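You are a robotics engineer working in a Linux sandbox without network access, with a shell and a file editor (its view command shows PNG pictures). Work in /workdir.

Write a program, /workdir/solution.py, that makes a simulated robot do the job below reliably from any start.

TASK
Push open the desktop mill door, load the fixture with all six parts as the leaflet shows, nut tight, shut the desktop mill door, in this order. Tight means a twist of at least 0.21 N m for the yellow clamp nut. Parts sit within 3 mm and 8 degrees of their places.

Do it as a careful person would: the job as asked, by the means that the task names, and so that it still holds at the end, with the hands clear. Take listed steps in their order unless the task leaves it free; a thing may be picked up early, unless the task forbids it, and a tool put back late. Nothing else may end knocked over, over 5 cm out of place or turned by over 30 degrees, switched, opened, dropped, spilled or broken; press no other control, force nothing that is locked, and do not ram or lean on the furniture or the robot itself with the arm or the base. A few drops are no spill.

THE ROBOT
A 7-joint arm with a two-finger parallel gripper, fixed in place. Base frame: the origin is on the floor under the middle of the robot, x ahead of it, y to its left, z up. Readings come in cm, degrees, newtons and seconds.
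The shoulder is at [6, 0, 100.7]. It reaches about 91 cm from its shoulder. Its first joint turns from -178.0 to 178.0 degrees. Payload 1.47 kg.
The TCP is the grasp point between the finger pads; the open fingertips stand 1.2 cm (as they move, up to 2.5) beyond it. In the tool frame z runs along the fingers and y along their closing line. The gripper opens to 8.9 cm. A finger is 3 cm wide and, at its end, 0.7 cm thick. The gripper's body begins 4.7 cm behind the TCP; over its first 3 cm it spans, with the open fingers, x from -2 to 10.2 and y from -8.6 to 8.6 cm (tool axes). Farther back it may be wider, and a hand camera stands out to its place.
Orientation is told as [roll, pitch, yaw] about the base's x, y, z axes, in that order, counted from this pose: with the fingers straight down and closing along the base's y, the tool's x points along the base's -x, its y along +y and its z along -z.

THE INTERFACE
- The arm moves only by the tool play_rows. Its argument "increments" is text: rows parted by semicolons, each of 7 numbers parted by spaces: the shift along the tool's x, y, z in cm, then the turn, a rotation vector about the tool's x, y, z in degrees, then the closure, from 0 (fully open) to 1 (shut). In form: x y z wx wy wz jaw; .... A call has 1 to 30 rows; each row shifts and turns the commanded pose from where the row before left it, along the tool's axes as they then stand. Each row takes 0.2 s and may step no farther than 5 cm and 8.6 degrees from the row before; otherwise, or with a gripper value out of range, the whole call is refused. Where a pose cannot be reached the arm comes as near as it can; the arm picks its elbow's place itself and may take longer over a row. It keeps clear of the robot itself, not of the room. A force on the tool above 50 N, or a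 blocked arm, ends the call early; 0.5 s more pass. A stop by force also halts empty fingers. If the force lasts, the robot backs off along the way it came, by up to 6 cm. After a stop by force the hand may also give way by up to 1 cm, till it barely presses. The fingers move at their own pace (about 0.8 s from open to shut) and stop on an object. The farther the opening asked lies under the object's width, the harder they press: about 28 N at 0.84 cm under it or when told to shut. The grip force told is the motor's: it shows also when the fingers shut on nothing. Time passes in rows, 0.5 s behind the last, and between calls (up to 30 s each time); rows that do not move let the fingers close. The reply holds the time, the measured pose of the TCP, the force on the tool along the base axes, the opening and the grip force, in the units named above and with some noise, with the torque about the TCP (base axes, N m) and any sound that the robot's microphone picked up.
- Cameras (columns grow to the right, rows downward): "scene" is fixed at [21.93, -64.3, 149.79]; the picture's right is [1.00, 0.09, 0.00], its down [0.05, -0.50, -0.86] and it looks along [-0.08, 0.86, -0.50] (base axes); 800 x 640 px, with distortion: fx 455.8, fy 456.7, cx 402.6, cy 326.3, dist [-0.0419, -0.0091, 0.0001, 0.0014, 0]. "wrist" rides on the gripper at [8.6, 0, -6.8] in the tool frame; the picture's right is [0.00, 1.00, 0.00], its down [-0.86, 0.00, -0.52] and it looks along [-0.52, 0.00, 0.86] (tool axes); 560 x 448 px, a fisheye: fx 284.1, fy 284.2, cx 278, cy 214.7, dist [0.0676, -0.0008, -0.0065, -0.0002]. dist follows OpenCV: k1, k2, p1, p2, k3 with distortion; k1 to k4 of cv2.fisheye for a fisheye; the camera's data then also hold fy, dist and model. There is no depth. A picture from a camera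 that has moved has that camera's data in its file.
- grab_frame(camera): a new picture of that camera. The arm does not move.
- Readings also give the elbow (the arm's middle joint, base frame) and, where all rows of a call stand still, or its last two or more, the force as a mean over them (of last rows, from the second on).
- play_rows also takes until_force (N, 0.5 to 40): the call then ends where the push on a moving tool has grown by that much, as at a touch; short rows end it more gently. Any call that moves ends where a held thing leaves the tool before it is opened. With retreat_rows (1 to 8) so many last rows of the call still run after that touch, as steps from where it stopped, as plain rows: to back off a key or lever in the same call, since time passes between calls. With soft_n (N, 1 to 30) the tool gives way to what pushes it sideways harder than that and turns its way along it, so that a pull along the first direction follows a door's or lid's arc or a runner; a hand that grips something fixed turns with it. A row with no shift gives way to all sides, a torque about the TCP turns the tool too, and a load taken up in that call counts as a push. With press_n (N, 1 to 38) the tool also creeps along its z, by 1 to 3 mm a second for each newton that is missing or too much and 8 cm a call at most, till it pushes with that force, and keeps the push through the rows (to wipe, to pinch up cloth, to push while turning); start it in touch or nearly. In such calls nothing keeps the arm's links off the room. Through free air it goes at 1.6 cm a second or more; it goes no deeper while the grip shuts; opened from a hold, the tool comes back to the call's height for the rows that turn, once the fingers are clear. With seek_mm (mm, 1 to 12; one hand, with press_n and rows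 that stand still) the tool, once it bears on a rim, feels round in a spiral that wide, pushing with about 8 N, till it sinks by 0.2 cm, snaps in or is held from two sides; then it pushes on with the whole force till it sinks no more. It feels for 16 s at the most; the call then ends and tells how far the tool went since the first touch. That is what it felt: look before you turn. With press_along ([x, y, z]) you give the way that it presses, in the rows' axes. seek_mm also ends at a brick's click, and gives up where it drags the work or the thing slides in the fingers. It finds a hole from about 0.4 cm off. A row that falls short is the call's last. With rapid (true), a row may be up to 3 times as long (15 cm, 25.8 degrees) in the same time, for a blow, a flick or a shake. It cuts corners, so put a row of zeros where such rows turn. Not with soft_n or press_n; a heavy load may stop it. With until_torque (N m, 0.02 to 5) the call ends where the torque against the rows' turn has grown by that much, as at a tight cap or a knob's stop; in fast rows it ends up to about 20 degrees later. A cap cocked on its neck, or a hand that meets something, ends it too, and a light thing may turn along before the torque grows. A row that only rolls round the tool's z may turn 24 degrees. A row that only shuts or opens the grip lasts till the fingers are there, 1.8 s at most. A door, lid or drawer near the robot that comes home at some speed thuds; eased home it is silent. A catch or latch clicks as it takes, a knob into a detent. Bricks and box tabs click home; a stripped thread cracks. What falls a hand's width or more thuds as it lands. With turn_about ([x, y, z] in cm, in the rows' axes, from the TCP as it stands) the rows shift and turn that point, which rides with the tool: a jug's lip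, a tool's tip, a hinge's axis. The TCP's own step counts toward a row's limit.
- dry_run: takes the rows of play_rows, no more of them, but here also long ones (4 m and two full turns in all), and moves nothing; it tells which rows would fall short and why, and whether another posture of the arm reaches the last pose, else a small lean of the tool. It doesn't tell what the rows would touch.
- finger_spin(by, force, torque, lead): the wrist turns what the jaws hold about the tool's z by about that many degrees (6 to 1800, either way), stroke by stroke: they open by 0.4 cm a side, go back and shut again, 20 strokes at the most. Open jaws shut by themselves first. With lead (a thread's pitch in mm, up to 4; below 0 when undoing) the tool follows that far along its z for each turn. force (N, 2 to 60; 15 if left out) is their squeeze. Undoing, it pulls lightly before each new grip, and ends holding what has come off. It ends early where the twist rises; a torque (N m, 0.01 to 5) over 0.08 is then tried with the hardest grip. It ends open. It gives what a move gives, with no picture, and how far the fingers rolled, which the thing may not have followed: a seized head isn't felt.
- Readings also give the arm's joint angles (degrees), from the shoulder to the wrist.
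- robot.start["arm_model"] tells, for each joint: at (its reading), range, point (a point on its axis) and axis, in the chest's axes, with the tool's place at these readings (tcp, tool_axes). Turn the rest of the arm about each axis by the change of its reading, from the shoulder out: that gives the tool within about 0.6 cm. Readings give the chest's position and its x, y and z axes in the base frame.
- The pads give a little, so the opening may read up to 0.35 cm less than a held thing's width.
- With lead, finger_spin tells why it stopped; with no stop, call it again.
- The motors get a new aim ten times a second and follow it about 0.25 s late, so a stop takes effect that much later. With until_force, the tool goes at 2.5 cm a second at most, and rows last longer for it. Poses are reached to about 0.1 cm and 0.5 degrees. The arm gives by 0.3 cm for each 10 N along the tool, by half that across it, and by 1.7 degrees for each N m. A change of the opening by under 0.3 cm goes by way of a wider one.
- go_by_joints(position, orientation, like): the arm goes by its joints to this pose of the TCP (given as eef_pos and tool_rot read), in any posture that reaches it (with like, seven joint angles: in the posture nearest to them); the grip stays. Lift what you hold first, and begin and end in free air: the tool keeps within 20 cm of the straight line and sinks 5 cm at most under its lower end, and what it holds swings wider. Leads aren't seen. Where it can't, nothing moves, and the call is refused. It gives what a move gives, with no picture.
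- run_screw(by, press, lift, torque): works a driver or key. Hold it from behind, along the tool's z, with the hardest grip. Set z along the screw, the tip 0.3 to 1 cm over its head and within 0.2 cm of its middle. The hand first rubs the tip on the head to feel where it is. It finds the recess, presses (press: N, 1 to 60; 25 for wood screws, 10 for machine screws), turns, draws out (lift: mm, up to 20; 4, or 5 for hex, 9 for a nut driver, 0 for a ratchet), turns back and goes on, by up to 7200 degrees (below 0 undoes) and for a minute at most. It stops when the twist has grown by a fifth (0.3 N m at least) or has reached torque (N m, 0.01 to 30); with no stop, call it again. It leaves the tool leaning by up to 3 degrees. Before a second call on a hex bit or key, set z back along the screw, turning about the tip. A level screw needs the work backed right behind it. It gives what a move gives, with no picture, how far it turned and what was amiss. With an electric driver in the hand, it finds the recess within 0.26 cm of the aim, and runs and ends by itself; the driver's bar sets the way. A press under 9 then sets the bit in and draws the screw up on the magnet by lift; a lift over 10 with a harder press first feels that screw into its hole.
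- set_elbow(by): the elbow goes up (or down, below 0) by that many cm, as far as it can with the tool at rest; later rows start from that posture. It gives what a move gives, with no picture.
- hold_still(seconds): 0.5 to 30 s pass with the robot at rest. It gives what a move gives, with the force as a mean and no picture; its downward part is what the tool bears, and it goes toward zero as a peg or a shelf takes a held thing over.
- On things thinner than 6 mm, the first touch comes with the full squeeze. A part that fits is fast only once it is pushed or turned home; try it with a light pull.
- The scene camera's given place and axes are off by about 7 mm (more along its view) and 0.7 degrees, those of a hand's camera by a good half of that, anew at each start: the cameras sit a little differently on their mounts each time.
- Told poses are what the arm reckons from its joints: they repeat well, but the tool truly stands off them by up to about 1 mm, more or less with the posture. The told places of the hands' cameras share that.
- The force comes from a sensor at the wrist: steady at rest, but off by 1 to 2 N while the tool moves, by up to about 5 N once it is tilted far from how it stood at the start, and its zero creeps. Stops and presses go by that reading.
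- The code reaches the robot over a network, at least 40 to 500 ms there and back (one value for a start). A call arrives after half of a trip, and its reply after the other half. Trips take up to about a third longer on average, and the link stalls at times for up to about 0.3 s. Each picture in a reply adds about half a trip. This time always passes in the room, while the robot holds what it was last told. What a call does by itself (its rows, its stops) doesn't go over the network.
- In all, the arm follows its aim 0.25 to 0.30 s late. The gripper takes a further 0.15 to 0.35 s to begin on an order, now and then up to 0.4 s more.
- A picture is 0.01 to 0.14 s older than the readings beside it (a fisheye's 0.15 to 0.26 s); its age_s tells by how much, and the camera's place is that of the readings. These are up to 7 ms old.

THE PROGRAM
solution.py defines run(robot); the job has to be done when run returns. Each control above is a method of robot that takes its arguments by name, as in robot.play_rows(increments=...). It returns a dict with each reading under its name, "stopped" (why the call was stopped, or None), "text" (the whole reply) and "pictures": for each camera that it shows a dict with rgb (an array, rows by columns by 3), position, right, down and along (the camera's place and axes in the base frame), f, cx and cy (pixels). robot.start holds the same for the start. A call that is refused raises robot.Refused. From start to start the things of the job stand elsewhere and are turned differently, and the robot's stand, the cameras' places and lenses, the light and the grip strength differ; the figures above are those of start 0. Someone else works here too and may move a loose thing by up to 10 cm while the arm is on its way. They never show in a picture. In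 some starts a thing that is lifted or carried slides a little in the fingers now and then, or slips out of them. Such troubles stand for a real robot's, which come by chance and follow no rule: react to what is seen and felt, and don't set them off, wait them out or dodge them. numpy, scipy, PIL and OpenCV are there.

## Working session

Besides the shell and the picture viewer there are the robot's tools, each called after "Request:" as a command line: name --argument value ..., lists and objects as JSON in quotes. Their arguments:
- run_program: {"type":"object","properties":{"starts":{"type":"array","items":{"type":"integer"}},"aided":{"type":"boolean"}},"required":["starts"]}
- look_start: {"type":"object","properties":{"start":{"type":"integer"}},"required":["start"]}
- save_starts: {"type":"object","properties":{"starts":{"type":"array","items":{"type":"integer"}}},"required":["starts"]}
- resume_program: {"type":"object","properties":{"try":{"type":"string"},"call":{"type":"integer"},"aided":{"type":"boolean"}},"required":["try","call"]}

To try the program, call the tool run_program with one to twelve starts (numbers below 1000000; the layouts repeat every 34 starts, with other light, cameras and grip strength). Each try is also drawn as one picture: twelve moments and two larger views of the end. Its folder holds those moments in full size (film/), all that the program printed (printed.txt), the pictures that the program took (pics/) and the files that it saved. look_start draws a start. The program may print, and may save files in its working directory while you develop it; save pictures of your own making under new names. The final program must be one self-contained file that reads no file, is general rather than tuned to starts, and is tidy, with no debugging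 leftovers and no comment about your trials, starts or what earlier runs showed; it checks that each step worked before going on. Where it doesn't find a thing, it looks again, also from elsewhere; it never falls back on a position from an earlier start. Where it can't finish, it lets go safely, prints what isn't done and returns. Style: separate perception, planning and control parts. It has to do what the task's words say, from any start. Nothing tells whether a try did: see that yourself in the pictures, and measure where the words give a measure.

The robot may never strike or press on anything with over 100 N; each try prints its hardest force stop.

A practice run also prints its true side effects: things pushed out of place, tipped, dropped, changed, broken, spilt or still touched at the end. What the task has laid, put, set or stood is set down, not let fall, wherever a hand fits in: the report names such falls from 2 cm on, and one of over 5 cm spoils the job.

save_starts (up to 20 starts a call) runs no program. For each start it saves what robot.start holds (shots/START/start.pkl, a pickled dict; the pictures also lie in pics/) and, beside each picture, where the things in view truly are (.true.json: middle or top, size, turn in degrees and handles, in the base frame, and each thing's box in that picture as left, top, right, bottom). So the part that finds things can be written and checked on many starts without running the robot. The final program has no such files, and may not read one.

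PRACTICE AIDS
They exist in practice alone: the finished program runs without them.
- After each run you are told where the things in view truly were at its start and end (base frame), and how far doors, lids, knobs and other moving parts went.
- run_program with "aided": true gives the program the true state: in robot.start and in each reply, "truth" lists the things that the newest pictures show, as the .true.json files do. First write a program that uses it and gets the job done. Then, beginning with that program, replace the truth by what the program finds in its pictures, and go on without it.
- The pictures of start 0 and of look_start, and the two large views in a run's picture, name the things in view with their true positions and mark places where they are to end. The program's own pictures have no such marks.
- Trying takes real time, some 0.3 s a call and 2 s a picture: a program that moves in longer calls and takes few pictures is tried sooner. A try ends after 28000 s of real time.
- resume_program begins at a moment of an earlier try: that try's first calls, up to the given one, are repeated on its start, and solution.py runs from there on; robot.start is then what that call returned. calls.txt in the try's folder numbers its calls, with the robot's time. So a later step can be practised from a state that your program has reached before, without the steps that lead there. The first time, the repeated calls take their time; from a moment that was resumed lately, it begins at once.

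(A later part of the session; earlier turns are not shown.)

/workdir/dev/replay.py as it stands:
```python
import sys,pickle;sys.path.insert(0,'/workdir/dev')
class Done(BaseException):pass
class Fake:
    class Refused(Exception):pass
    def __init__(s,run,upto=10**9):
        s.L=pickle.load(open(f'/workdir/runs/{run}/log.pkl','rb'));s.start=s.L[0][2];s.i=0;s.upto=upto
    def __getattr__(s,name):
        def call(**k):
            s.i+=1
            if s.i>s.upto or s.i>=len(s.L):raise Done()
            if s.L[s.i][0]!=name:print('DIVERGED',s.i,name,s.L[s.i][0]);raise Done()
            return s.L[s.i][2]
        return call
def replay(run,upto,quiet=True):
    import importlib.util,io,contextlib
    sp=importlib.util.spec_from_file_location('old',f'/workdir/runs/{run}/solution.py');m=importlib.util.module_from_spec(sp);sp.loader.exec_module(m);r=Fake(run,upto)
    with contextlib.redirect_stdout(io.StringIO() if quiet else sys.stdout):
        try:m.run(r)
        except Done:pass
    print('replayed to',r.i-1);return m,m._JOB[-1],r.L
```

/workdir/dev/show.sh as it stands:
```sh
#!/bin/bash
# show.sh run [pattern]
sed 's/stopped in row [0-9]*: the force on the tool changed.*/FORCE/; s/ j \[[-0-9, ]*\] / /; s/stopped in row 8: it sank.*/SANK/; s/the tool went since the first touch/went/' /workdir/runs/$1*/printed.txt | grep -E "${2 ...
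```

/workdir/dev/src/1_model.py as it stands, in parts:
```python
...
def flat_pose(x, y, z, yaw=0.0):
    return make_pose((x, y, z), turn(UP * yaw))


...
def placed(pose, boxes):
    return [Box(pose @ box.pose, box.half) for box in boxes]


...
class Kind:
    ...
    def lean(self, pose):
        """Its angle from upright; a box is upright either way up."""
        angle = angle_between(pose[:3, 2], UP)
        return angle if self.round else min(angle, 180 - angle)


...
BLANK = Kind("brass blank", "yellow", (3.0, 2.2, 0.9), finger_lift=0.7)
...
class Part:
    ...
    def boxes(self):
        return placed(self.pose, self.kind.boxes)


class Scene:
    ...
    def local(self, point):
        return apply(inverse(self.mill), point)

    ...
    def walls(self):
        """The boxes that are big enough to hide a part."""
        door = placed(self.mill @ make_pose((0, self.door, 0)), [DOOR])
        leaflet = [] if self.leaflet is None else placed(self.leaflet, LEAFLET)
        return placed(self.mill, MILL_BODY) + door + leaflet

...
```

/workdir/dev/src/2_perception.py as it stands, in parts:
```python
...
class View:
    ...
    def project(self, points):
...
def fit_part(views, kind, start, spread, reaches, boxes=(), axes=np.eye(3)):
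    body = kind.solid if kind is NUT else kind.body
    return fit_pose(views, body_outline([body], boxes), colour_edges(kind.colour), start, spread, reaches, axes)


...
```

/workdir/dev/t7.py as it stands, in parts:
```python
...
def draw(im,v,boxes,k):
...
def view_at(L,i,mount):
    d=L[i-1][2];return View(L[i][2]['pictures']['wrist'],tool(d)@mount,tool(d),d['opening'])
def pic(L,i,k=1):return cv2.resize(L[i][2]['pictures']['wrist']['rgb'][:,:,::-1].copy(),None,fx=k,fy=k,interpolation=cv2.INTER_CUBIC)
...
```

```bash
cd /workdir; cat dev/src/4_control.py dev/src/5_job.py
```

```text
# ======================================================================================
# Control: from poses to the robot's calls
# ======================================================================================

MOST_ROWS = 30
CREEP = 0.15  # cm a row where a touch is expected


class Arm:
    """Every move returns why it was stopped, or None."""

    def __init__(self, robot):
        self.robot, self.reading = robot, robot.start
        self.jaw = max(1 - self.opening / FULL_OPENING, 0.0)
        self.mount = inverse(self.pose) @ told_camera(self.picture("wrist"))

    @property
    def pose(self):
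        rotation = Rotation.from_euler("xyz", self.reading["tool_rot"], degrees=True).as_matrix()
        return make_pose(self.reading["eef_pos"], rotation @ FINGERS_DOWN)

    @property
    def opening(self):
        return self.reading["opening"]

    @property
    def joints(self):
        return self.reading["joint angles"]

    @property
    def twist(self):
        """The torque against a roll about the tool's z."""
        return -self.pose[:3, 2] @ self.reading["wrist_torque"]

    def picture(self, camera):
        return self.robot.grab_frame(camera=camera)["pictures"][camera]

    def look(self):
        self.rest()
        return View(self.picture("wrist"), self.pose @ self.mount, self.pose, self.opening)

    def calibrate(self):
        """Finds how the hand camera sits on its mount, from the fingers at several openings."""
        views = []
        for opening in (3.0, 6.0, FULL_OPENING):
            self.open(opening)
            self.rest()
            views.append(View(self.picture("wrist"), self.mount, np.eye(4), self.opening))
        fit = fit_fingers(views)
        if fit.quality < 0.6:
            raise Trouble("the fingers are not seen clearly")
        self.mount = inverse(fit.pose) @ self.mount

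    def rest(self):
        self.reading = self.robot.hold_still(seconds=0.5)

    def play(self, rows, **options):
        text = "; ".join(" ".join(f"{value:.4f}" for value in (*row, self.jaw)) for row in rows)
        self.reading = self.robot.play_rows(increments=text, **options)
        return self.reading["stopped"]

    def follow(self, poses, **options):
        for first in range(0, len(poses), MOST_ROWS):
            chain = np.array([self.pose, *poses[first:first + MOST_ROWS]])
            steps = inverse(chain[:-1]) @ chain[1:]
            stopped = self.play(np.c_[steps[:, :3, 3], turn_vector(steps[:, :3, :3])], **options)
            if stopped:
                return stopped
        return None

    def move(self, goal, guard, step=0.5):
        """In a straight line, till the force grows by guard."""
        start = self.pose
        shift, twist = goal[:3, 3] - start[:3, 3], turn_vector(goal[:3, :3] @ start[:3, :3].T)
        count = int(max(length(shift) / step, length(twist) / ROW_TURN)) + 1
        shares = np.arange(1, count + 1)[:, None] / count
        return self.follow(make_pose(start[:3, 3] + shares * shift, turn(shares * twist) @ start[:3, :3]),
                           until_force=guard)

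    def shift(self, by, guard, step=0.5):
        return self.move(shifted(self.pose, by), guard, step)

    def seek(self, force):
        """Presses down and feels round for the hole."""
        return self.play(np.zeros((8, 6)), press_n=force, seek_mm=3.5, press_along=(-self.pose[2, :3]).tolist())

    def open(self, opening):
        jaw = max(1 - opening / FULL_OPENING, 0.0)
        if abs(jaw - self.jaw) * FULL_OPENING > 0.3:
            self.jaw = jaw
            self.play(np.zeros((1, 6)))

    def squeeze(self):
        self.open(0.0)

    def spin(self, by, torque, lead):
        self.reading = self.robot.finger_spin(by=by, torque=torque, lead=lead)
        self.jaw = 1 - self.opening / FULL_OPENING
        return self.reading["stopped"]

    def wrench(self, by, torque):
        """Rolls slowly about the tool's z, till the twist grows by torque."""
        return self.play(np.tile((0, 0, 0, 0, 0, by / MOST_ROWS), (MOST_ROWS, 1)), until_torque=torque)

    def keep_elbow_up(self):
        swing = np.sin(np.radians(self.joints[2])) * np.sin(np.radians(self.joints[1]))
        if abs(swing) > 0.25:
            self.reading = self.robot.set_elbow(by=12)


# ======================================================================================
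# The job
# ======================================================================================

TIGHTENING_TORQUE, PROOF_TORQUE = 0.3, 0.25  # N m; tight is 0.21
THREAD_LEAD = 1.25  # mm
TOUCH, PUSH, GUARD = 6.0, 10.0, 12.0  # N
MOST_TROUBLES, MOST_STEPS = 24, 90

# Where to look for parts, in the mill's frame: the target, the distance and the hand's yaw.
LOOKOUTS = (((-5, -31, 0), 36, 0), ((2, -40, 0), 34, -45), ((-19, -14, 0), 30, -20), ((2, -1, 4), 30, -20),
            ((0, -25, 0), 26, 90), ((0, -8, 4), 26, -90), ((-17, 10, 0), 34, -20), ((-8, -56, 0), 36, -60),
            ((14, -27, 0), 34, 30))


class Job:
    def __init__(self, robot):
        self.arm, self.scene = Arm(robot), Scene()
        self.planner = Planner(Kinematics(robot.start), self.scene)
        self.held = None
        self.last_seen = None  # where a part was that has since been missed
        self.measured = self.surveyed = self.fixture_measured = self.tight = self.checked = False

    def next_step(self):
        """What is to be done now, by what is known; None when all is done."""
        scene = self.scene
        if scene.mill is None:
            return self.find_mill
        if not self.measured:
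            return self.measure_workplace
        if self.checked:
            return self.shut_door if scene.door > 0 else None
        if scene.door < DOOR_TRAVEL:
            return self.open_door
        if not self.fixture_measured:
            return self.measure_fixture
        if not self.surveyed and not self.held:
            return self.survey
        if self.empty_seats():
            return self.load_part
        return self.check_fixture if self.tight else self.tighten

    def empty_seats(self):
        return [seat for seat in SEATS if seat not in self.scene.seated]

    def undone(self):
        parts = [f"{seat.name} in its place" for seat in self.empty_seats()]
        return parts + ([] if self.tight else ["nut tight"]) + ["door shut after loading"]

    # ---- Getting about

    def travel(self, goal, opening=None):
        arm = self.arm
        if opening:
            arm.open(min(opening, arm.opening))
        for leg in self.planner.route(arm.pose, arm.joints[6], goal, arm.opening, self.held):
            start = arm.pose
            stopped = arm.follow(leg.poses, **({"until_force": GUARD} if leg.near else {}))
            self.check_hold()
            if stopped:
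                self.planner.failures.append(arm.pose)
                back = start[:3, 3] - arm.pose[:3, 3]
                arm.shift(unit(back) * min(length(back), 3.0), 2 * GUARD)
                raise Trouble(f"stopped on the way: {stopped}")
            arm.keep_elbow_up()
        if opening:
            arm.open(opening)

    def descend(self, pose):
        if self.arm.move(pose, TOUCH, 0.35) and pose_gap(self.arm.pose, pose)[0] > 0.25:
            self.planner.failures.append(pose)
            self.arm.move(shifted(pose, HOVER * UP), 2 * GUARD)
            self.surveyed = False
            raise Trouble("the fingers met something on their way down")

    def rise(self):
        stopped = self.arm.shift(HOVER * UP, 2 * GUARD)
        self.check_hold()
        if stopped and self.held:
            self.planner.failures.append(self.arm.pose)
            self.arm.shift(-HOVER * UP, TOUCH, CREEP)
            self.release()
            self.miss(self.arm.pose[:3, 3], "the part could not be lifted")

    def look_at(self, target, distance, yaw):
        pose = self.planner.look_pose(self.scene.point(*target), distance, yaw, self.arm.mount[:3, 3])
        self.travel(pose, FULL_OPENING)
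        return self.arm.look()

    # ---- Finding things

    def find_mill(self):
        arm, kinematics = self.arm, self.planner.kinematics
        for swing in (0, -35, 70, -105):
            if swing:
                station = kinematics.stations(arm.pose, arm.joints[6])
                arm.shift(UP * (TABLE_HEIGHT + 42 - station[2]), GUARD)
                pivot = make_pose(kinematics.shoulder)
                arm.follow(pivot @ make_pose(rotation=turn(np.linspace(0, swing, 60)[1:, None] * UP))
                           @ inverse(pivot) @ arm.pose, until_force=GUARD)
            fit = search_mill([View(arm.picture("scene")), arm.look()])
            if fit.quality > 0.28:
                self.scene.mill = fit.pose
                return
        raise Trouble("the mill is not seen")

    def measure_workplace(self):
        scene, arm = self.scene, self.arm
        target, distance, yaw = LOOKOUTS[0]
        self.travel(self.planner.look_pose(scene.point(*target), distance + 5, yaw, arm.mount[:3, 3]))
        self.planner.failures.append(arm.pose)
        arm.calibrate()
        views = [arm.look(), self.look_at(*LOOKOUTS[1]), self.look_at(*LOOKOUTS[2])]
        scene.mill = search_mill(views).pose
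        fit = fit_mill(views, scene)
        if fit.quality < 0.35:
            raise Trouble("the mill's outline is not seen clearly")
        scene.mill = fit.pose
        scene.leaflet = search_leaflet(views[:2], scene)
        if scene.leaflet is None:
            scene.leaflet = search_leaflet([self.look_at((20, -44, 6), 38, 0)], scene)
        self.planner.failures.clear()
        self.measured = True
        self.surveyed = self.take_stock(views)

    def measure_fixture(self):
        views = [self.look_at((4, 0, PLATE_TOP), 16, yaw) for yaw in (0, -70)]
        fit = fit_fixture(views, self.scene.mill)
        if fit.quality < 0.7:
            self.planner.failures += [view.tool for view in views]
            raise Trouble("the fixture's holes are not seen clearly")
        self.scene.mill, self.fixture_measured = fit.pose, True

    def survey(self):
        """Looks from one place after another till all six parts are accounted for."""
        lookouts = list(LOOKOUTS)
        if self.last_seen is not None:
            x, y, _ = self.scene.local(self.last_seen)
            lookouts.sort(key=lambda lookout: length(np.subtract(lookout[0][:2], (x, y))) > 14)
        views = []
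        for lookout in lookouts:
            views.append(self.look_at(*lookout))
            if len(views) > 1 and self.take_stock(views):
                break
        self.surveyed, self.last_seen = True, None

    def take_stock(self, views):
        """Notes which parts are seated and where the others lie; tells whether all are accounted for."""
        scene = self.scene
        for seat in list(scene.seated):
            self.check_seat(seat, views)
        scene.loose = find_parts(views, scene)
        for seat, part in itertools.product(self.empty_seats(), scene.loose):
            if part.kind is seat.kind and scene.sits_in(seat, part.pose):
                scene.loose.remove(part)
                scene.seated[seat] = part
        return all(sum(part.kind is kind for part in scene.loose) >= sum(s.kind is kind for s in self.empty_seats())
                   for kind in KINDS)

    def check_seat(self, seat, views):
        """Whether the seat's part is in place, as far as the views show it; if not, the seat counts as empty."""
        scene, part = self.scene, self.scene.seated[seat]
        others = [box for other in scene.seated.values() if other is not part for box in other.boxes()]
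        fit = fit_seated(views, seat.kind, part.pose, others + scene.walls() + placed(scene.mill, [STUD]))
        if fit.views and (fit.quality < 0.45 or not scene.sits_in(seat, fit.pose)):
            del scene.seated[seat]
        elif seat.kind is NUT:
            part.pose = fit.pose
        return seat in scene.seated

    # ---- The door

    def open_door(self):
        self.slide_door(DOOR_TRAVEL)

    def shut_door(self):
        self.slide_door(0.0)

    def slide_door(self, goal):
        """Pushes the door by its handle, with the side of a finger, and eases it against its stop."""
        arm, scene = self.arm, self.scene
        cage = self.planner.cage_pose(goal)
        self.travel(shifted(cage, HOVER * UP), CAGE_OPENING)
        self.descend(cage)
        end = shifted(cage, scene.mill[:3, 1] * (goal - scene.door))
        onward = scene.mill[:3, 1] * (1 if goal else -1)
        stopped = arm.move(end, 2 * GUARD, 1.2) or arm.move(shifted(end, onward * CAGE_OPENING * 0.7), GUARD, CREEP)
        arm.shift(-1.2 * onward, 3 * GUARD)
        scene.door = np.clip(scene.door + (arm.pose - cage)[:3, 3] @ scene.mill[:3, 1], 1, DOOR_TRAVEL - 1)
        self.rise()
        views = [self.look_at(HANDLE + (-3, scene.door, 0), 22, 0)]
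        seen = measure_door(views, scene)
        if seen is None:
            seen = measure_door(views + [self.look_at(HANDLE + (-3, DOOR_TRAVEL / 2, 0), 32, 0)], scene)
        if seen is None or not stopped or abs(seen - goal) > 0.8:
            scene.door = scene.door if seen is None else np.clip(seen, 0.1, DOOR_TRAVEL - 0.1)
            raise Trouble("the door is not at its stop")
        scene.door = goal

    # ---- The parts

    def load_part(self):
        """Brings the next part to its seat, by way of a free place on the table where it must."""
        seat = self.empty_seats()[0]
        place = Place(self.scene.seat_pose(seat), seat.entry, seat.slack)
        if not self.held:
            plan = self.choose(seat, place)
            if not self.pick(plan):
                return
            if plan.place is not place:
                self.set_aside(plan.place)
                return
        if self.held.kind is not seat.kind or not self.put(place):
            self.set_aside()
            raise Trouble(f"the {seat.name} did not go in")
        self.scene.seated[seat] = Part(seat.kind, place.pose)
        if not self.check_seat(seat, [self.arm.look()]):
            self.miss(place.pose[:3, 3], f"the {seat.name} is not seen in its place")

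    def choose(self, seat, place):
        """The best plan for the seat. A part that lies astray on the fixture is taken first."""
        scene, planner = self.scene, self.planner
        astray = [part for part in scene.loose if box_distance(scene.local(part.position) * (1, 1, 0), PLATE) < 2]
        parts = astray or [part for part in scene.loose if part.kind is seat.kind]
        plans = [planner.transfer(part, place) for part in parts if part.kind is seat.kind]
        if not any(plans):
            plans = [planner.relay(part, place if part.kind is seat.kind else None) for part in parts]
        if not any(plans):
            self.miss(None, f"no {seat.kind.name} is found that can be grasped")
        return min(filter(None, plans), key=lambda plan: plan.cost)

    def miss(self, position, reason):
        self.held, self.surveyed, self.last_seen = None, False, position
        raise Trouble(reason)

    def check_hold(self):
        if self.held and not -0.5 < self.arm.opening - self.held.width < 0.25:
            held, position = self.held, self.arm.pose[:3, 3]
            self.miss(position, f"the {held.kind.name} has left the fingers")

    def pick(self, plan):
        """Looks at the part from close by and lifts it; False if it has to be planned anew."""
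        arm, part, opening = self.arm, plan.part, grasp_opening(plan.width)
        self.travel(shifted(plan.grasp, HOVER * UP), opening)
        fit = track_part(arm.look(), part, self.scene)
        if fit.quality < 0.6:
            self.planner.failures.append(plan.grasp)
            self.miss(part.position, f"the {part.kind.name} is not where it was")
        change, part.pose = fit.pose @ inverse(part.pose), fit.pose
        grasp = change @ plan.grasp
        obstacles = self.scene.obstacles(without=part)
        if pose_gap(grasp, plan.grasp)[0] > 0.6 or np.isinf(self.planner.rate(grasp[None], opening, obstacles)[0]):
            return False
        arm.move(shifted(grasp, 0.7 * HOVER * UP), TOUCH)
        self.descend(grasp)
        arm.squeeze()
        if not -0.4 < arm.opening - plan.width < 0.2:
            self.planner.failures.append(grasp)
            arm.open(max(opening, arm.opening + RELEASE_PLAY))
            self.rise()
            self.miss(part.position, f"the fingers did not get the {part.kind.name}")
        grip = inverse(arm.pose) @ part.pose
        grip[:3, :3], grip[1, 3] = (inverse(grasp) @ part.pose)[:3, :3], 0.0
        self.held = Held(part.kind, grip, plan.width)
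        self.scene.loose.remove(part)
        self.rise()
        return True

    def line_up(self, place):
        """Carries the part over the place and sees how it sits in the fingers; the setting, or None."""
        for _ in range(3):
            setting = self.planner.setting(self.held, place)
            if not setting:
                return None
            self.travel(shifted(setting.pose, (setting.rise + HOVER) * UP))
            fit = fit_held(self.arm.look(), self.held.kind, self.held.grip)
            self.check_hold()
            shift, angle = pose_gap(fit.pose, self.held.grip)
            if fit.quality > 0.5 and (shift > 0.18 or angle > 2):
                self.held = self.held._replace(grip=fit.pose)
            before, setting = setting, self.planner.setting(self.held, place)
            if not setting or pose_gap(setting.pose, before.pose)[1] < 20:
                return setting
        return None

    def put(self, place):
        """Lowers the held part into the place, lets go and rises; False if it doesn't go down."""
        arm = self.arm
        for _ in range(3):
            setting = self.line_up(place)
            if not setting:
                return False
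            arm.move(shifted(setting.pose, (place.entry + 0.6) * UP), TOUCH)
            arm.move(shifted(setting.pose, -0.5 * UP), TOUCH if place.entry else TOUCH / 2, CREEP)
            self.check_hold()
            down = setting.pose[2, 3] + setting.rise + np.clip(place.entry / 2, 0.2, 0.3)
            if place.entry and arm.pose[2, 3] > down:
                arm.seek(PUSH)
                self.check_hold()
            if arm.pose[2, 3] < down + (0 if place.entry else 0.4):
                self.release()
                return True
            self.rise()
        self.planner.failures.append(setting.pose)
        return False

    def release(self):
        width, self.held = self.held.width, None
        self.arm.open(width + RELEASE_PLAY)
        self.rise()

    def set_aside(self, place=None):
        """Sets the held part down on the table."""
        kind, obstacles = self.held.kind, self.scene.obstacles()
        others = (place for rest in kind.rests() for place in self.planner.free_places(kind, rest, obstacles))
        for place in itertools.chain([place] if place else [], others):
            if self.put(place):
                self.scene.loose.append(Part(kind, place.pose))
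                return
        raise Trouble(f"no place to set the {kind.name} down")

    # ---- The nut

    def tighten(self):
        """Runs the nut down till the twist rises, then feels with a slow turn that it bears the twist asked."""
        arm, nut = self.arm, self.scene.seated[SEATS[-1]]
        grasp, opening = self.planner.spin_pose(nut), grasp_opening(2 * NUT.half[0])
        self.travel(shifted(grasp, HOVER * UP), opening)
        self.descend(grasp)
        if any(arm.spin(1800, TIGHTENING_TORQUE, THREAD_LEAD) for _ in range(4)):
            arm.squeeze()
            self.tight = "torque" in (arm.wrench(6, PROOF_TORQUE) or "")
            arm.open(opening)
        nut.pose = self.scene.mill @ make_pose(UP * NUT_HOME)
        self.rise()
        if not self.tight:
            self.miss(nut.position, "the nut is not tight")

    def check_fixture(self):
        self.take_stock([self.look_at((1, 0, PLATE_TOP), 20, yaw) for yaw in (-100, -30)])
        nut = self.scene.seated.get(SEATS[-1])
        if self.empty_seats() or self.scene.local(nut.position)[2] > NUT_HOME + 0.3:
            self.tight = False
            self.miss(self.scene.point(0, 0, 0), "the fixture is not as the leaflet shows")
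        self.checked = True

    def let_go(self):
        """Leaves the hand empty and clear of everything."""
        try:
            if self.held:
                self.set_aside()
            if self.measured:
                self.look_at(*LOOKOUTS[0])
        except Trouble:
            if self.held:
                self.arm.shift(UP * (TABLE_HEIGHT - self.arm.pose[2, 3]), TOUCH, 0.35)
                self.release()


def run(robot):
    job, troubles = Job(robot), 0
    for _ in range(MOST_STEPS):
        step = job.next_step()
        if step is None:
            print("Done: the fixture is loaded, the nut is tight and the door is shut.")
            return
        try:
            step()
        except (Trouble, robot.Refused) as trouble:
            print(f"Trouble: {trouble}")
            troubles += 1
            if troubles > MOST_TROUBLES:
                break
    job.let_go()
    print("Not done: " + ", ".join(job.undone()))
```

```bash
cd /workdir; for s in 0 1 8 20; do echo == $s; dev/show.sh 012_start$s 'Trouble|Done|END|fit_held|fit_seated|find_parts|fit_fixture' 190 | head -50; done
```

```text
== 0
Trouble: the mill's outline is not seen clearly
   > find_parts pin [ -6.3 -22.2   2.2] 0; pin [  0.  -21.8   2.2] 0; nut [-11.4 -39.3   1.2] 0; blank [ -1.7 -28.5   0.9] 0; blank [  9.8 -23.6   0.9] 0; bar [  9.5 -35.    0.6] 0
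   > fit_fixture q1.00 [41.21 50.01 74.  ] [-0.  0. -0.] d [ 0.2  -0.18 -0.  ] [ 0.   0.  -0.4]
   > fit_held q0.87 grip [-0.15  0.    2.24] d [0.   0.   0.04] [-0. -0.  0.] | est-true [ 0.06 -0.01  0.6 ] red stop pin tilt 0
   > fit_seated stop pin q1.00 n1 [ 0.   -0.01 -0.04] [ 0.  -0.1 -0. ] | est-true [0.01 0.01 0.6 ] red stop pin tilt 0
   > fit_held q0.77 grip [-0.19  0.    2.29] d [-0.    0.    0.03] [-0. -0.  0.] | est-true [-0.    0.04  0.62] red stop pin tilt 1
   > fit_seated stop pin q1.00 n1 [ 0.   -0.03 -0.05] [ 0.1 -0.1 -0. ] | est-true [0.01 0.01 0.6 ] red stop pin tilt 0
   > fit_held q1.00 grip [-0.54  0.    2.16] d [-0.06  0.    0.06] [ 0.   0.5 -0. ] | est-true [ 0.12 -0.03 -0.03] brass blank tilt 0
   > fit_seated brass blank q0.98 n1 [ 0.16  0.05 -0.11] [-0.1  1.9  0. ] | est-true [ 0.01 -0.09 -0.  ] brass blank tilt 0
   > fit_held q0.99 grip [-0.55  0.    2.16] d [-0.04 -0.    0.02] [ 0.  1. -0.] | est-true [ 0.04 -0.06 -0.  ] brass blank tilt 1
   > fit_held q1.00 grip [-0.52  0.    2.08] d [-0.1   0.    0.57] [ 0.   1.5 -0. ] | est-true [ 0.08  0.03 -0.13] brass blank tilt 2
   > fit_seated brass blank q1.00 n1 [ 0.13  0.02 -0.11] [-0.1  2.  -0. ] | est-true [ 0.01  0.01 -0.  ] brass blank tilt 0
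   > fit_held q0.92 grip [0.06 0.   2.22] d [ 0.01  0.   -0.03] [0.  0.2 0. ] | est-true [-0.04  0.03  0.08] blue clamp bar tilt 0
   > fit_seated clamp bar q1.00 n1 [-0.03  0.1   0.13] [ 1.1 -0.   0.2] | est-true [ 0.01  0.01 -0.  ] blue clamp bar tilt 0
   > fit_held q0.95 grip [0.01 0.   1.62] d [-0.03  0.   -0.  ] [-0. -0. -0.] | est-true [ 0.03 -0.03  0.28] yellow clamp nut tilt 1
   > fit_seated clamp nut q1.00 n1 [-0.03  0.    0.08] [ 0.  -0.1 -0. ] | est-true [0.01 0.01 0.3 ] yellow clamp nut tilt 0
   > fit_seated stop pin q0.95 n2 [ 0.01  0.03 -0.04] [-0.2 -0.3 -0. ] | est-true [0.01 0.01 0.6 ] red stop pin tilt 0
   > fit_seated stop pin q0.98 n2 [-0.   -0.   -0.06] [-0.2 -0.  -0. ] | est-true [0.01 0.01 0.6 ] red stop pin tilt 0
   > fit_seated brass blank q0.88 n2 [-0.01  0.07 -0.08] [ 0.  -1.2 -0.1] | est-true [ 0.01 -0.09 -0.  ] brass blank tilt 0
   > fit_seated brass blank q0.81 n2 [-0.05  0.06 -0.03] [ 0.5 -0.5  0.1] | est-true [ 0.01  0.01 -0.  ] brass blank tilt 0
   > fit_seated clamp bar q0.99 n2 [-0.03  0.04  0.06] [0.3 0.7 0.1] | est-true [ 0.01  0.01 -0.  ] blue clamp bar tilt 0
   > fit_seated clamp nut q0.92 n2 [-0.    0.03  0.04] [ 0.  -0.1 -0. ] | est-true [0.01 0.01 0.3 ] yellow clamp nut tilt 0
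   > find_parts 
Done: the fixture is loaded, the nut is tight and the door is shut.
END calls 275 real 463s cpu 12s
== 1
   > find_parts pin [ -3.5 -42.1   2.2] 0; pin [ -1.4 -38.3   2.2] 0; nut [-15.  -17.5   1.2] 0; blank [ -6.6 -32.6   0.9] 0; blank [  6.1 -41.6   0.9] 0; bar [  8.1 -29.1   0.6] 0
   > fit_fixture q1.00 [46.22 54.96 74.  ] [-0.  -0.  -0.1] d [ 0.11 -0.14 -0.  ] [ 0.   0.  -0.4]
   > fit_held q0.64 grip [0.11 0.   2.09] d [-0.03 -0.01  0.08] [-0.  -0.1 -0. ] | est-true [ 0.07 -0.02  0.53] red stop pin tilt 1
   > fit_seated stop pin q0.85 n1 [-0.02  0.01 -0.18] [-0.1  0.  -0. ] | est-true [ 0.03 -0.04  0.6 ] red stop pin tilt 0
   > fit_held q0.57 grip [-0.02  0.    1.73] d [-0.02  0.01  0.05] [-0.  -0.1 -0. ] | est-true [-0.04 -0.03  0.54] red stop pin tilt 0
   > fit_seated stop pin q0.97 n1 [ 0.01 -0.02 -0.14] [ 0.  -0.2  0. ] | est-true [ 0.02 -0.04  0.6 ] red stop pin tilt 0
   > fit_held q1.00 grip [-0.37  0.    2.49] d [-0.05 -0.    0.04] [-0.   0.8 -0. ] | est-true [ 0.15  0.02 -0.06] brass blank tilt 0
   > fit_seated brass blank q0.96 n1 [ 0.2   0.04 -0.17] [-0.1  1.7  0.2] | est-true [ 0.03 -0.04 -0.  ] brass blank tilt 0
   > fit_held q1.00 grip [-0.54  0.    2.05] d [-0.07  0.    0.07] [ 0.   0.6 -0. ] | est-true [ 0.15  0.03 -0.06] brass blank tilt 0
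   > fit_seated brass blank q0.98 n1 [ 0.17  0.04 -0.15] [-0.1  1.   0. ] | est-true [ 0.02 -0.14 -0.  ] brass blank tilt 0
   > fit_held q0.88 grip [0.01 0.   2.25] d [-0.01 -0.    0.02] [-0.   0.1  0. ] | est-true [ 0.03 -0.11  0.04] blue clamp bar tilt 0
   > fit_seated clamp bar q0.99 n1 [0.04 0.05 0.08] [0.8 0.  0.1] | est-true [ 0.02 -0.04 -0.  ] blue clamp bar tilt 0
   > fit_held q0.78 grip [-0.08  0.    2.11] d [-0.02 -0.    0.01] [-0.   0.2  0. ] | est-true [ 0.02 -0.1   0.25] yellow clamp nut tilt 1
   > fit_seated clamp nut q0.97 n1 [-0.02 -0.    0.05] [-0.1 -0.2 -0. ] | est-true [ 0.02 -0.04  0.3 ] yellow clamp nut tilt 0
   > fit_seated stop pin q0.89 n2 [ 0.   -0.01 -0.06] [-0.2 -0.4 -0. ] | est-true [ 0.03 -0.04  0.6 ] red stop pin tilt 0
   > fit_seated stop pin q0.98 n2 [-0.02 -0.02 -0.06] [-0.2 -0.   0. ] | est-true [ 0.02 -0.04  0.6 ] red stop pin tilt 0
   > fit_seated brass blank q1.00 n2 [-0.01 -0.02 -0.16] [-0.1 -1.2  0.1] | est-true [ 0.03 -0.04 -0.  ] brass blank tilt 0
   > fit_seated brass blank q0.92 n2 [ 0.05  0.03 -0.08] [ 0.5 -0.5  0.1] | est-true [ 0.02 -0.14 -0.  ] brass blank tilt 0
   > fit_seated clamp bar q1.00 n2 [ 0.05 -0.01 -0.01] [0.8 0.1 0.2] | est-true [ 0.02 -0.04 -0.  ] blue clamp bar tilt 0
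   > fit_seated clamp nut q0.94 n2 [ 0.02 -0.01 -0.01] [ 0.1 -0.1 -0. ] | est-true [ 0.02 -0.04  0.3 ] yellow clamp nut tilt 0
   > find_parts 
Done: the fixture is loaded, the nut is tight and the door is shut.
END calls 218 real 405s cpu 10s
== 8
   > find_parts pin [ -7.5 -30.8   2.2] 0; pin [-10.2 -46.7   2.2] 0; blank [-17.2  -7.7   0.9] 0; nut [-16.5 -43.5   1.2] 0; blank [  1.6 -35.9   0.9] 0; bar [ -3.3 -22.3   0.6] 0
   > fit_fixture q1.00 [56.24 45.03 73.99] [-0.   0.  -0.1] d [ 0.15 -0.13 -0.01] [ 0.   0.  -0.7]
   > fit_held q0.71 grip [0.14 0.   1.98] d [-0.02 -0.    0.04] [-0.  -0.1 -0. ] | est-true [0.02 0.06 0.53] red stop pin tilt 0
   > fit_seated stop pin q1.00 n1 [-0.01 -0.   -0.  ] [-0.1  0.   0. ] | est-true [0.05 0.02 0.59] red stop pin tilt 0
   > fit_held q0.94 grip [-0.04  0.    1.66] d [-0.03  0.01  0.09] [-0.  -0.1 -0. ] | est-true [0.04 0.03 0.5 ] red stop pin tilt 0
   > fit_seated stop pin q0.97 n1 [ 0.01 -0.01 -0.07] [-0.1 -0.2  0. ] | est-true [0.03 0.02 0.59] red stop pin tilt 0
Trouble: the brass blank is not where it was
   > fit_seated stop pin q1.00 n1 [ 0.03 -0.02 -0.11] [ 0.  0. -0.] | est-true [0.05 0.02 0.59] red stop pin tilt 0
   > fit_seated stop pin q0.92 n1 [ 0.01 -0.01 -0.08] [ 0.   0.1 -0. ] | est-true [0.03 0.02 0.59] red stop pin tilt 0
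   > find_parts blank [-17.1  -7.9   0.9] 0; nut [-16.1 -43.6   1.2] 0; blank [  4.6 -29.7   0.9] 0; bar [ -3.2 -22.2   0.6] 0
   > fit_held q0.98 grip [1.27 0.   2.13] d [-0.06 -0.    0.52] [-0.  -4.4  0. ] | est-true [-0.02  0.02 -0.1 ] brass blank tilt 4
   > fit_seated brass blank q1.00 n1 [-0.1   0.05 -0.18] [ 0.3 -0.4  0.2] | est-true [ 0.05 -0.07 -0.01] brass blank tilt 0
   > fit_held q0.99 grip [-2.17  0.    2.15] d [-0.07 -0.    0.03] [-0.   0.4 -0. ] | est-true [ 0.19  0.02 -0.03] brass blank tilt 0
   > fit_seated brass blank q0.97 n1 [ 0.16  0.01 -0.12] [0.1 1.8 0.4] | est-true [ 0.03  0.03 -0.01] brass blank tilt 0
   > fit_held q0.98 grip [-0.33  0.    1.85] d [-0.   -0.    0.11] [ 0.   1.7 -0. ] | est-true [ 0.12  0.02 -0.04] blue clamp bar tilt 3
   > fit_seated clamp bar q1.00 n1 [ 0.04 -0.03 -0.01] [-0.1 -0.6 -0.4] | est-true [ 0.04  0.03 -0.01] blue clamp bar tilt 0
   > fit_held q0.73 grip [-0.02  0.    1.56] d [-0.02  0.   -0.05] [ 0. -0. -0.] | est-true [0.05 0.03 0.32] yellow clamp nut tilt 0
   > fit_seated clamp nut q1.00 n1 [-0.04 -0.02  0.06] [-0. -0.  0.] | est-true [0.04 0.03 0.29] yellow clamp nut tilt 0
   > fit_seated stop pin q0.96 n2 [ 0.01 -0.04 -0.1 ] [-0.1 -0.2  0. ] | est-true [0.05 0.02 0.59] red stop pin tilt 0
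   > fit_seated stop pin q1.00 n2 [ 0.03  0.01 -0.08] [-0.1  0.  -0. ] | est-true [0.03 0.02 0.59] red stop pin tilt 0
   > fit_seated brass blank q0.86 n2 [ 0.01  0.01 -0.1 ] [ 0.2 -0.8  0.1] | est-true [ 0.05  0.03 -0.01] brass blank tilt 0
   > fit_seated brass blank q0.86 n2 [-0.   -0.01 -0.08] [ 0.3 -0.3  0.4] | est-true [ 0.03  0.03 -0.01] brass blank tilt 0
   > fit_seated clamp bar q0.99 n2 [ 0.05 -0.04  0.02] [ 0.5  0.5 -0.3] | est-true [ 0.04  0.03 -0.01] blue clamp bar tilt 0
   > fit_seated clamp nut q0.98 n2 [ 0.02 -0.01  0.01] [ 0.1 -0.  -0. ] | est-true [0.04 0.03 0.29] yellow clamp nut tilt 0
   > find_parts 
Done: the fixture is loaded, the nut is tight and the door is shut.
END calls 231 real 400s cpu 11s
== 20
   > find_parts pin [-19.8 -21.    2.2] 0; pin [-17.1 -10.5   2.2] 0; blank [-12.4 -50.7   0.9] 0; nut [ -2.9 -28.7   1.2] 0; blank [  5.8 -25.9   0.3] 9; bar [  3.1 -43.5   0.6] 0
   > fit_fixture q0.98 [36.11 50.3  74.  ] [-0.  -0.  44.9] d [ 0.08 -0.02 -0.  ] [-0.   0.  -0.4]
   > fit_held q0.52 grip [0.03 0.   1.67] d [-0.01  0.    0.08] [-0. -0. -0.] | est-true [-0.19 -0.01  0.49] red stop pin tilt 0
   > fit_seated stop pin q1.00 n1 [ 0.02 -0.04 -0.14] [ 0.2 -0.2 -0. ] | est-true [-0.07 -0.01  0.6 ] red stop pin tilt 0
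   > fit_held q0.75 grip [0.03 0.   1.71] d [-0.02  0.01  0.08] [-0.  -0.1 -0. ] | est-true [-0.07 -0.07  0.44] red stop pin tilt 0
   > fit_seated stop pin q1.00 n1 [ 0.01  0.01 -0.07] [ 0.1 -0.3 -0. ] | est-true [-0.1 -0.   0.6] red stop pin tilt 0
   > fit_held q0.97 grip [0.5  0.   2.04] d [-0.12  0.    0.15] [0.  0.8 0. ] | est-true [-0.02 -0.1  -0.2 ] brass blank tilt 0
   > fit_seated brass blank q0.99 n1 [-0.03 -0.01 -0.28] [ 1.5 -1.5 -0. ] | est-true [-0.13 -0.15 -0.  ] brass blank tilt 0
Trouble: no brass blank is found that can be grasped
   > fit_seated stop pin q0.91 n1 [ 0.01  0.   -0.15] [-0.  0. -0.] | est-true [-0.07 -0.01  0.6 ] red stop pin tilt 0
   > fit_seated stop pin q0.00 n0 [0. 0. 0.] [0. 0. 0.] | est-true [-0.1 -0.   0.6] red stop pin tilt 0
   > fit_seated brass blank q0.91 n1 [ 0.22  0.04 -0.03] [-0.1 -0.1 -0.8] | est-true [-0.13 -0.15 -0.  ] brass blank tilt 0
   > find_parts nut [ -2.7 -28.6   1.2] 0; blank [  5.9 -25.8   0.2] 6; bar [  3.3 -43.4   0.6] 0
Trouble: no brass blank is found that can be grasped
   > fit_seated stop pin q0.95 n1 [ 0.01  0.   -0.16] [-0.   0.1  0. ] | est-true [-0.07 -0.01  0.6 ] red stop pin tilt 0
   > fit_seated stop pin q0.00 n0 [0. 0. 0.] [0. 0. 0.] | est-true [-0.1 -0.   0.6] red stop pin tilt 0
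   > fit_seated brass blank q0.91 n1 [ 0.2  -0.02 -0.05] [-0.2 -0.1 -0.5] | est-true [-0.13 -0.15 -0.  ] brass blank tilt 0
   > find_parts nut [ -2.8 -28.6   1.2] 0; blank [  5.8 -25.8   0.3] 6; bar [  3.3 -43.4   0.6] 0
Trouble: no brass blank is found that can be grasped
   > fit_seated stop pin q0.95 n1 [ 0.01  0.   -0.2 ] [-0.  0. -0.] | est-true [-0.07 -0.01  0.6 ] red stop pin tilt 0
   > fit_seated stop pin q0.00 n0 [0. 0. 0.] [0. 0. 0.] | est-true [-0.1 -0.   0.6] red stop pin tilt 0
   > fit_seated brass blank q0.91 n1 [ 0.21  0.   -0.05] [-0.1 -0.1 -0.7] | est-true [-0.13 -0.15 -0.  ] brass blank tilt 0
   > find_parts nut [ -2.8 -28.6   1.2] 0; blank [  5.8 -25.8   0.4] 7; bar [  3.3 -43.4   0.6] 0
Trouble: no brass blank is found that can be grasped
   > fit_seated stop pin q0.86 n1 [ 0.02  0.01 -0.19] [-0.  0. -0.] | est-true [-0.07 -0.01  0.6 ] red stop pin tilt 0
   > fit_seated stop pin q0.00 n0 [0. 0. 0.] [0. 0. 0.] | est-true [-0.1 -0.   0.6] red stop pin tilt 0
   > fit_seated brass blank q0.91 n1 [ 0.24  0.03 -0.04] [-0.1 -0.1 -0.8] | est-true [-0.13 -0.15 -0.  ] brass blank tilt 0
   > find_parts nut [ -2.7 -28.6   1.2] 0; blank [  5.9 -25.8   0.2] 6; bar [  3.3 -43.4   0.6] 0
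Trouble: no brass blank is found that can be grasped
   > fit_seated stop pin q0.91 n1 [ 0.01  0.   -0.23] [-0.  0. -0.] | est-true [-0.07 -0.01  0.6 ] red stop pin tilt 0
   > fit_seated stop pin q0.00 n0 [0. 0. 0.] [0. 0. 0.] | est-true [-0.1 -0.   0.6] red stop pin tilt 0
   > fit_seated brass blank q0.86 n1 [ 0.21 -0.02 -0.05] [-0.1 -0.1 -0.4] | est-true [-0.13 -0.15 -0.  ] brass blank tilt 0
   > find_parts nut [ -2.7 -28.6   1.2] 0; blank [  5.9 -25.7   0.1] 5; bar [  3.3 -43.4   0.6] 0
Trouble: no brass blank is found that can be grasped
END calls 165 real 238s cpu 10s
```

```bash
cd /workdir; cat dev/t7.py | head -60; cat dev/ed.py; grep -n PIC runs/012_start20/printed.txt | head -40; ls runs/012_start20 runs/012_start20/pics | head -60
```

```text
from replay import *
from t1 import *
def draw(im,v,boxes,k):
    cols=[(0,255,0),(0,0,255),(0,255,255),(255,0,255),(255,255,0),(0,128,255)]
    for bi,b in enumerate(boxes):
        C=corners(b)
        for i in range(8):
            for m in(1,2,4):
                if not i&m:
                    P=np.linspace(C[i],C[i|m],60);P=P[(P-v.eye)@v.camera[:3,2]>1]
                    if len(P)>1:cv2.polylines(im,[np.round(((v.project(P)+.5)*k-.5)*16).astype(np.int32)],False,cols[bi%6],1,cv2.LINE_AA,4)
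    return im
def view_at(L,i,mount):
    d=L[i-1][2];return View(L[i][2]['pictures']['wrist'],tool(d)@mount,tool(d),d['opening'])
def pic(L,i,k=1):return cv2.resize(L[i][2]['pictures']['wrist']['rgb'][:,:,::-1].copy(),None,fx=k,fy=k,interpolation=cv2.INTER_CUBIC)
if __name__=='__main__':
    m,job,L=replay('011_start3',30);M=flat_pose(45,-41.2,74,-90);o=[]
    for i in (18,26,218,37):
        o.append(draw(pic(L,i,1.7),view_at(L,i,job.arm.mount),placed(M,[SIDE_WALL]),1.7))
    cv2.imwrite('a.png',np.vstack([np.hstack(o[:2]),np.hstack(o[2:])]))
def edit(p,*pairs):
    p='/workdir/dev/src/'+p;s=open(p).read()
    for a,b in pairs:
        assert s.count(a)==1,(s.count(a),a)
        s=s.replace(a,b)
    open(p,'w').write(s)
def between(p,a,b,new):
    p='/workdir/dev/src/'+p;s=open(p).read()
    assert s.count(a)==1,(s.count(a),a)
    i=s.index(a);j=s.index(b,i+1) if b else len(s)
    open(p,'w').write(s[:i]+new+s[j:])
1:1 PIC _i/__init__/__init__/picture
2:2 PIC find_mill/picture
3:4 PIC find_mill/look/picture
8:9 PIC measure_workplace/calibrate/picture
10:12 PIC measure_workplace/calibrate/picture
12:15 PIC measure_workplace/calibrate/picture
14:17 PIC measure_workplace/look/picture
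17:21 PIC measure_workplace/look_at/look/picture
21:26 PIC measure_workplace/look_at/look/picture
38:40 PIC open_door/slide_door/look_at/look/picture
43:45 PIC measure_fixture/look_at/look/picture
45:48 PIC measure_fixture/look_at/look/picture
51:54 PIC pick/look/picture
60:63 PIC put/line_up/look/picture
67:70 PIC look/picture
73:76 PIC pick/look/picture
81:84 PIC put/line_up/look/picture
88:91 PIC look/picture
96:99 PIC pick/look/picture
108:111 PIC put/line_up/look/picture
114:117 PIC look/picture
123:125 PIC survey/look_at/look/picture
126:129 PIC survey/look_at/look/picture
134:133 PIC survey/look_at/look/picture
137:137 PIC survey/look_at/look/picture
145:141 PIC survey/look_at/look/picture
148:145 PIC survey/look_at/look/picture
156:149 PIC survey/look_at/look/picture
159:153 PIC survey/look_at/look/picture
167:157 PIC survey/look_at/look/picture
170:161 PIC survey/look_at/look/picture
178:165 PIC let_go/look_at/look/picture
runs/012_start20:
calls.txt
film
film.png
log.pkl
pics
printed.txt
solution.py

runs/012_start20/pics:
000_scene.json
000_scene.png
000_wrist.json
000_wrist.png
001_wrist.json
001_wrist.png
002_scene.json
002_scene.png
004_wrist.json
004_wrist.png
011_wrist.json
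011_wrist.png
015_wrist.json
015_wrist.png
018_wrist.json
018_wrist.png
021_wrist.json
021_wrist.png
026_wrist.json
026_wrist.png
033_wrist.json
033_wrist.png
052_wrist.json
052_wrist.png
059_wrist.json
059_wrist.png
063_wrist.json
063_wrist.png
070_wrist.json
070_wrist.png
081_wrist.json
081_wrist.png
090_wrist.json
090_wrist.png
097_wrist.json
097_wrist.png
107_wrist.json
107_wrist.png
115_wrist.json
115_wrist.png
125_wrist.json
125_wrist.png
139_wrist.json
139_wrist.png
146_wrist.json
146_wrist.png
155_wrist.json
155_wrist.png
160_wrist.json
160_wrist.png
```

```bash
cd /workdir/dev; export OMP_NUM_THREADS=1 OPENBLAS_NUM_THREADS=1; cat > t8.py <<'E'
from t7 import *
m,job,L=replay('012_start20',130)
o=[]
for i in (17,21,26,125):
    v=view_at(L,i,job.arm.mount)
    im=pic(L,i,1.6)
    o.append(draw(im,v,[p.boxes()[0] for p in job.scene.loose if p.kind.name=='brass blank'],1.6) if 0 else im)
cv2.imwrite('a.png',np.vstack([np.hstack(o[:2]),np.hstack(o[2:])]))
for t in L[125][2]['truth']: print(t['name'],job.scene.local(t['centre']) if 'centre' in t else None,t.get('turn'))
E
python t8.py
```

```text
replayed to 130
desktop mill door [-2.9  30.55 17.  ] None
red stop pin [4.65 4.26 6.3 ] None
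red stop pin [ 4.67 -4.37  6.3 ] None
brass blank [0.2  4.32 6.4 ] None
brass blank [  5.57 -26.     0.9 ] None
blue clamp bar [  3.42 -43.47   0.6 ] None
yellow clamp nut [ -2.77 -28.71   0.9 ] None
stop pin holder [-13.02 -27.53   0.8 ] None
```

View /workdir/dev/a.png

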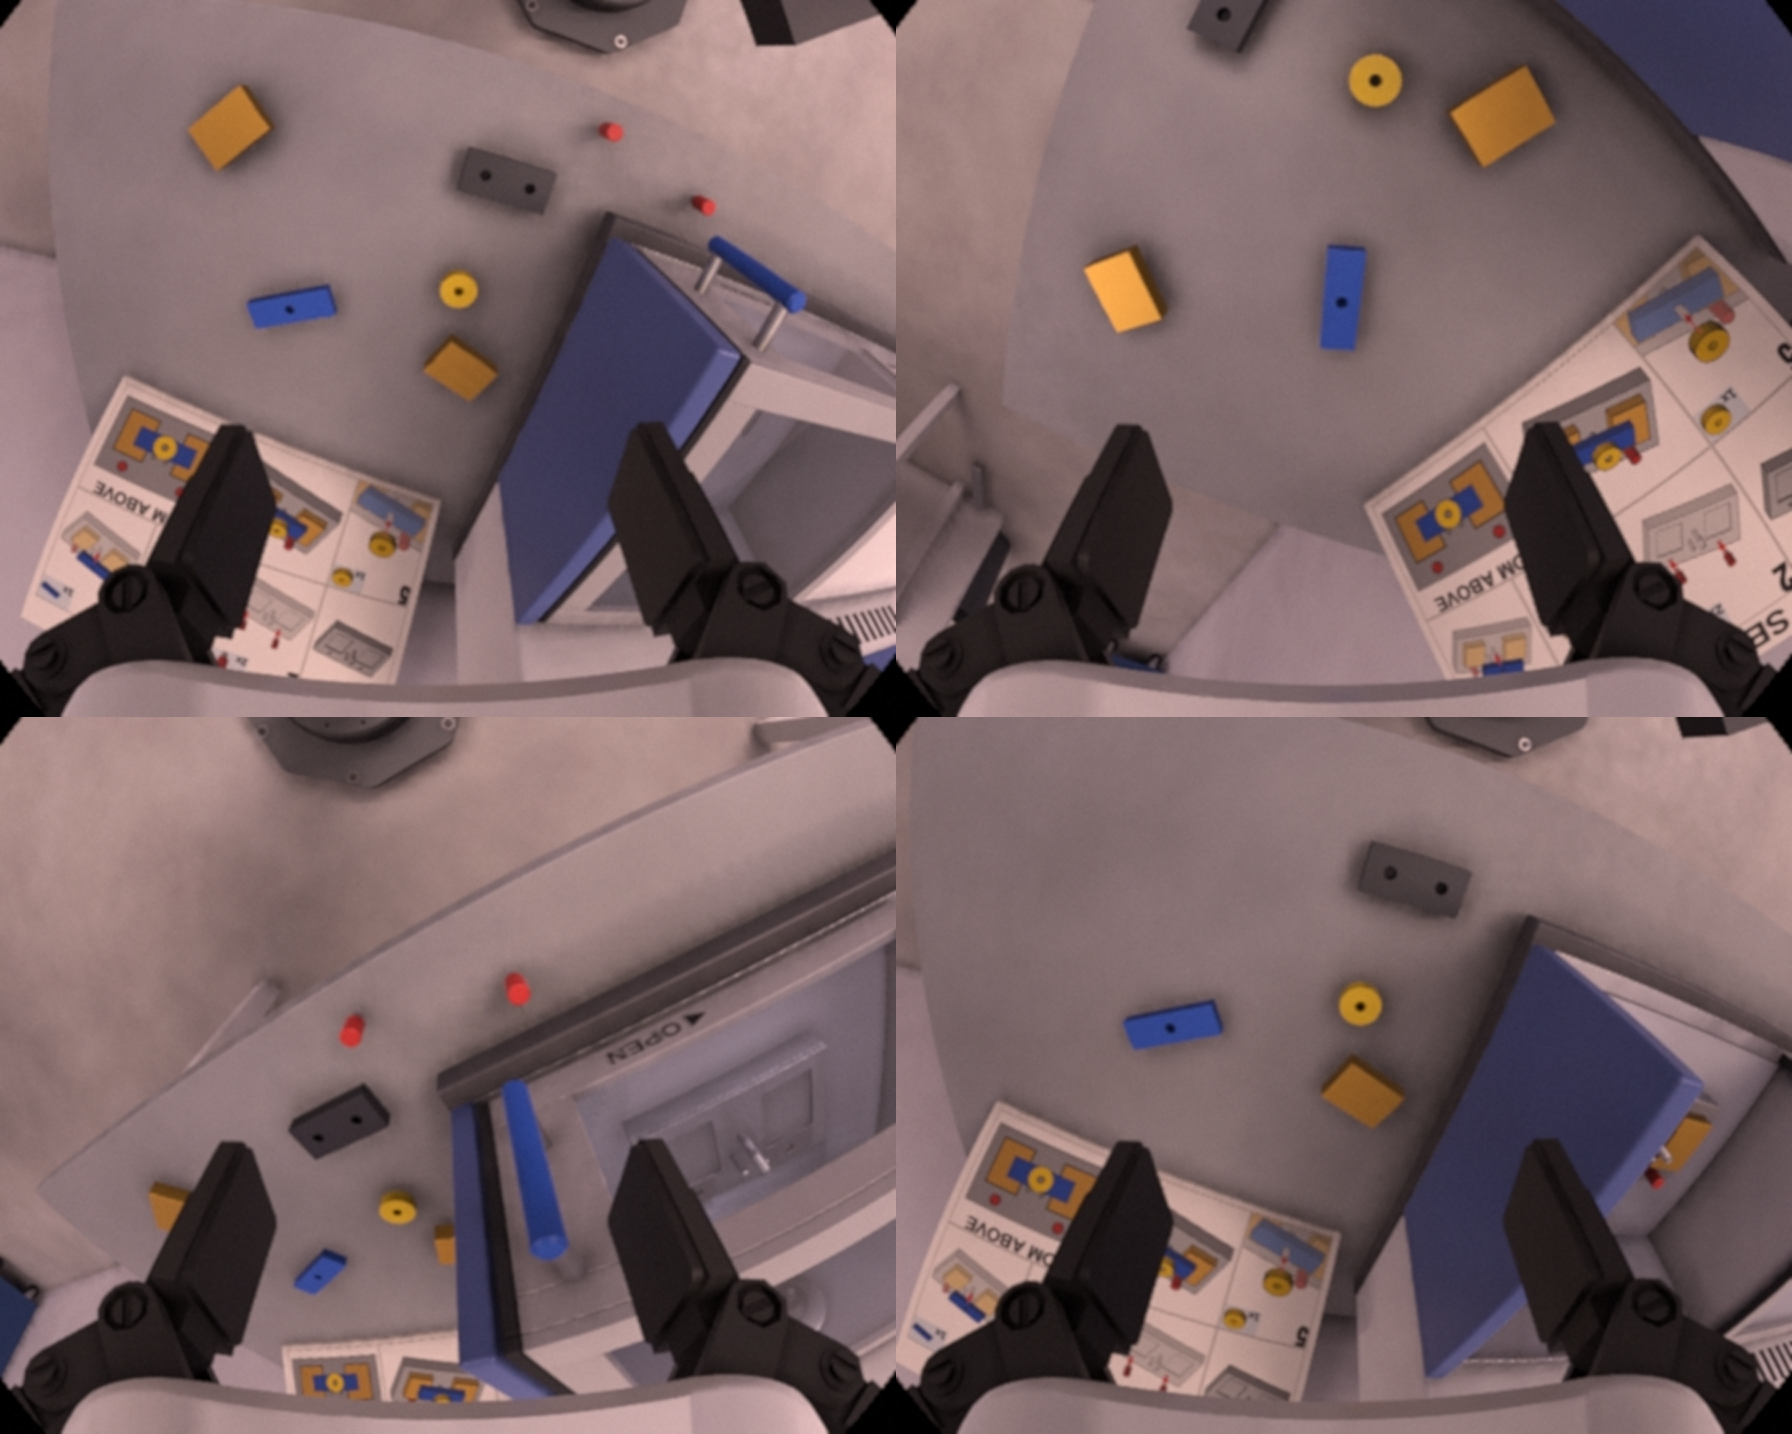

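```bash
cd /workdir/dev; export OMP_NUM_THREADS=1 OPENBLAS_NUM_THREADS=1; cat > t8.py <<'E'
from t7 import *
m,job,L=replay('012_start20',130)
o=[];o2=[]
T=[t for t in L[125][2]['truth'] if t['name']=='brass blank'][1];print(T)
P=flat_pose(*T['centre'],T.get('yaw',0))
vs=[]
for i in (17,21,125,129):
    v=view_at(L,i,job.arm.mount);vs.append(v)
    k=5
    im=draw(pic(L,i,k),v,placed(P,BLANK.boxes),k)
    c=(v.project(P[:3,3])*k).astype(int)
    o.append(im[max(c[1]-220,0):max(c[1]-220,0)+440,c[0]-220:c[0]+220])
    pu=cv2.resize(np.clip(v.purity['yellow']*255,0,255).astype(np.uint8),None,fx=k,fy=k,interpolation=cv2.INTER_NEAREST)
    pu=draw(cv2.cvtColor(pu,cv2.COLOR_GRAY2BGR),v,placed(P,BLANK.boxes),k)
    o2.append(pu[max(c[1]-220,0):max(c[1]-220,0)+440,c[0]-220:c[0]+220])
cv2.imwrite('a.png',np.vstack([np.hstack(o),np.hstack(o2)]))
for V in (vs[:1],vs[1:2],vs[:2],vs[2:]):
  for tilt in (0.02,15):
    f=fit_part(V,BLANK,P,(1,1,0.005+tilt/30,tilt,tilt,15),(6,4,3,2,2),job.scene.walls());print(len(V),tilt,round(f.quality,2),(f.pose-P)[:3,3].round(2),BLANK.lean(f.pose).round(1))
E
python t8.py
```

```text
replayed to 130
{'name': 'brass blank', 'centre': [58.4, 35.8, 74.9], 'size': [4.4, 6.0, 1.8], 'yaw': 21.0, 'tilt': 0, 'foot_top_z': [74.0, 75.8]}
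1 0.02 0.25 [ 0.3   0.33 -0.  ] 0.0
1 15 0.71 [-0.03 -0.11  0.31] 41.6
1 0.02 0.21 [ 0.2  -0.52 -0.  ] 0.0
1 15 0.21 [ 0.2  -0.51 -0.02] 1.0
2 0.02 0.43 [-0.58 -0.85 -0.  ] 0.0
2 15 0.41 [-0.14 -0.99  1.13] 40.1
2 0.02 0.33 [ 0.96 -0.21 -0.  ] 0.0
2 15 0.44 [-0.14 -1.23  1.12] 38.9
```

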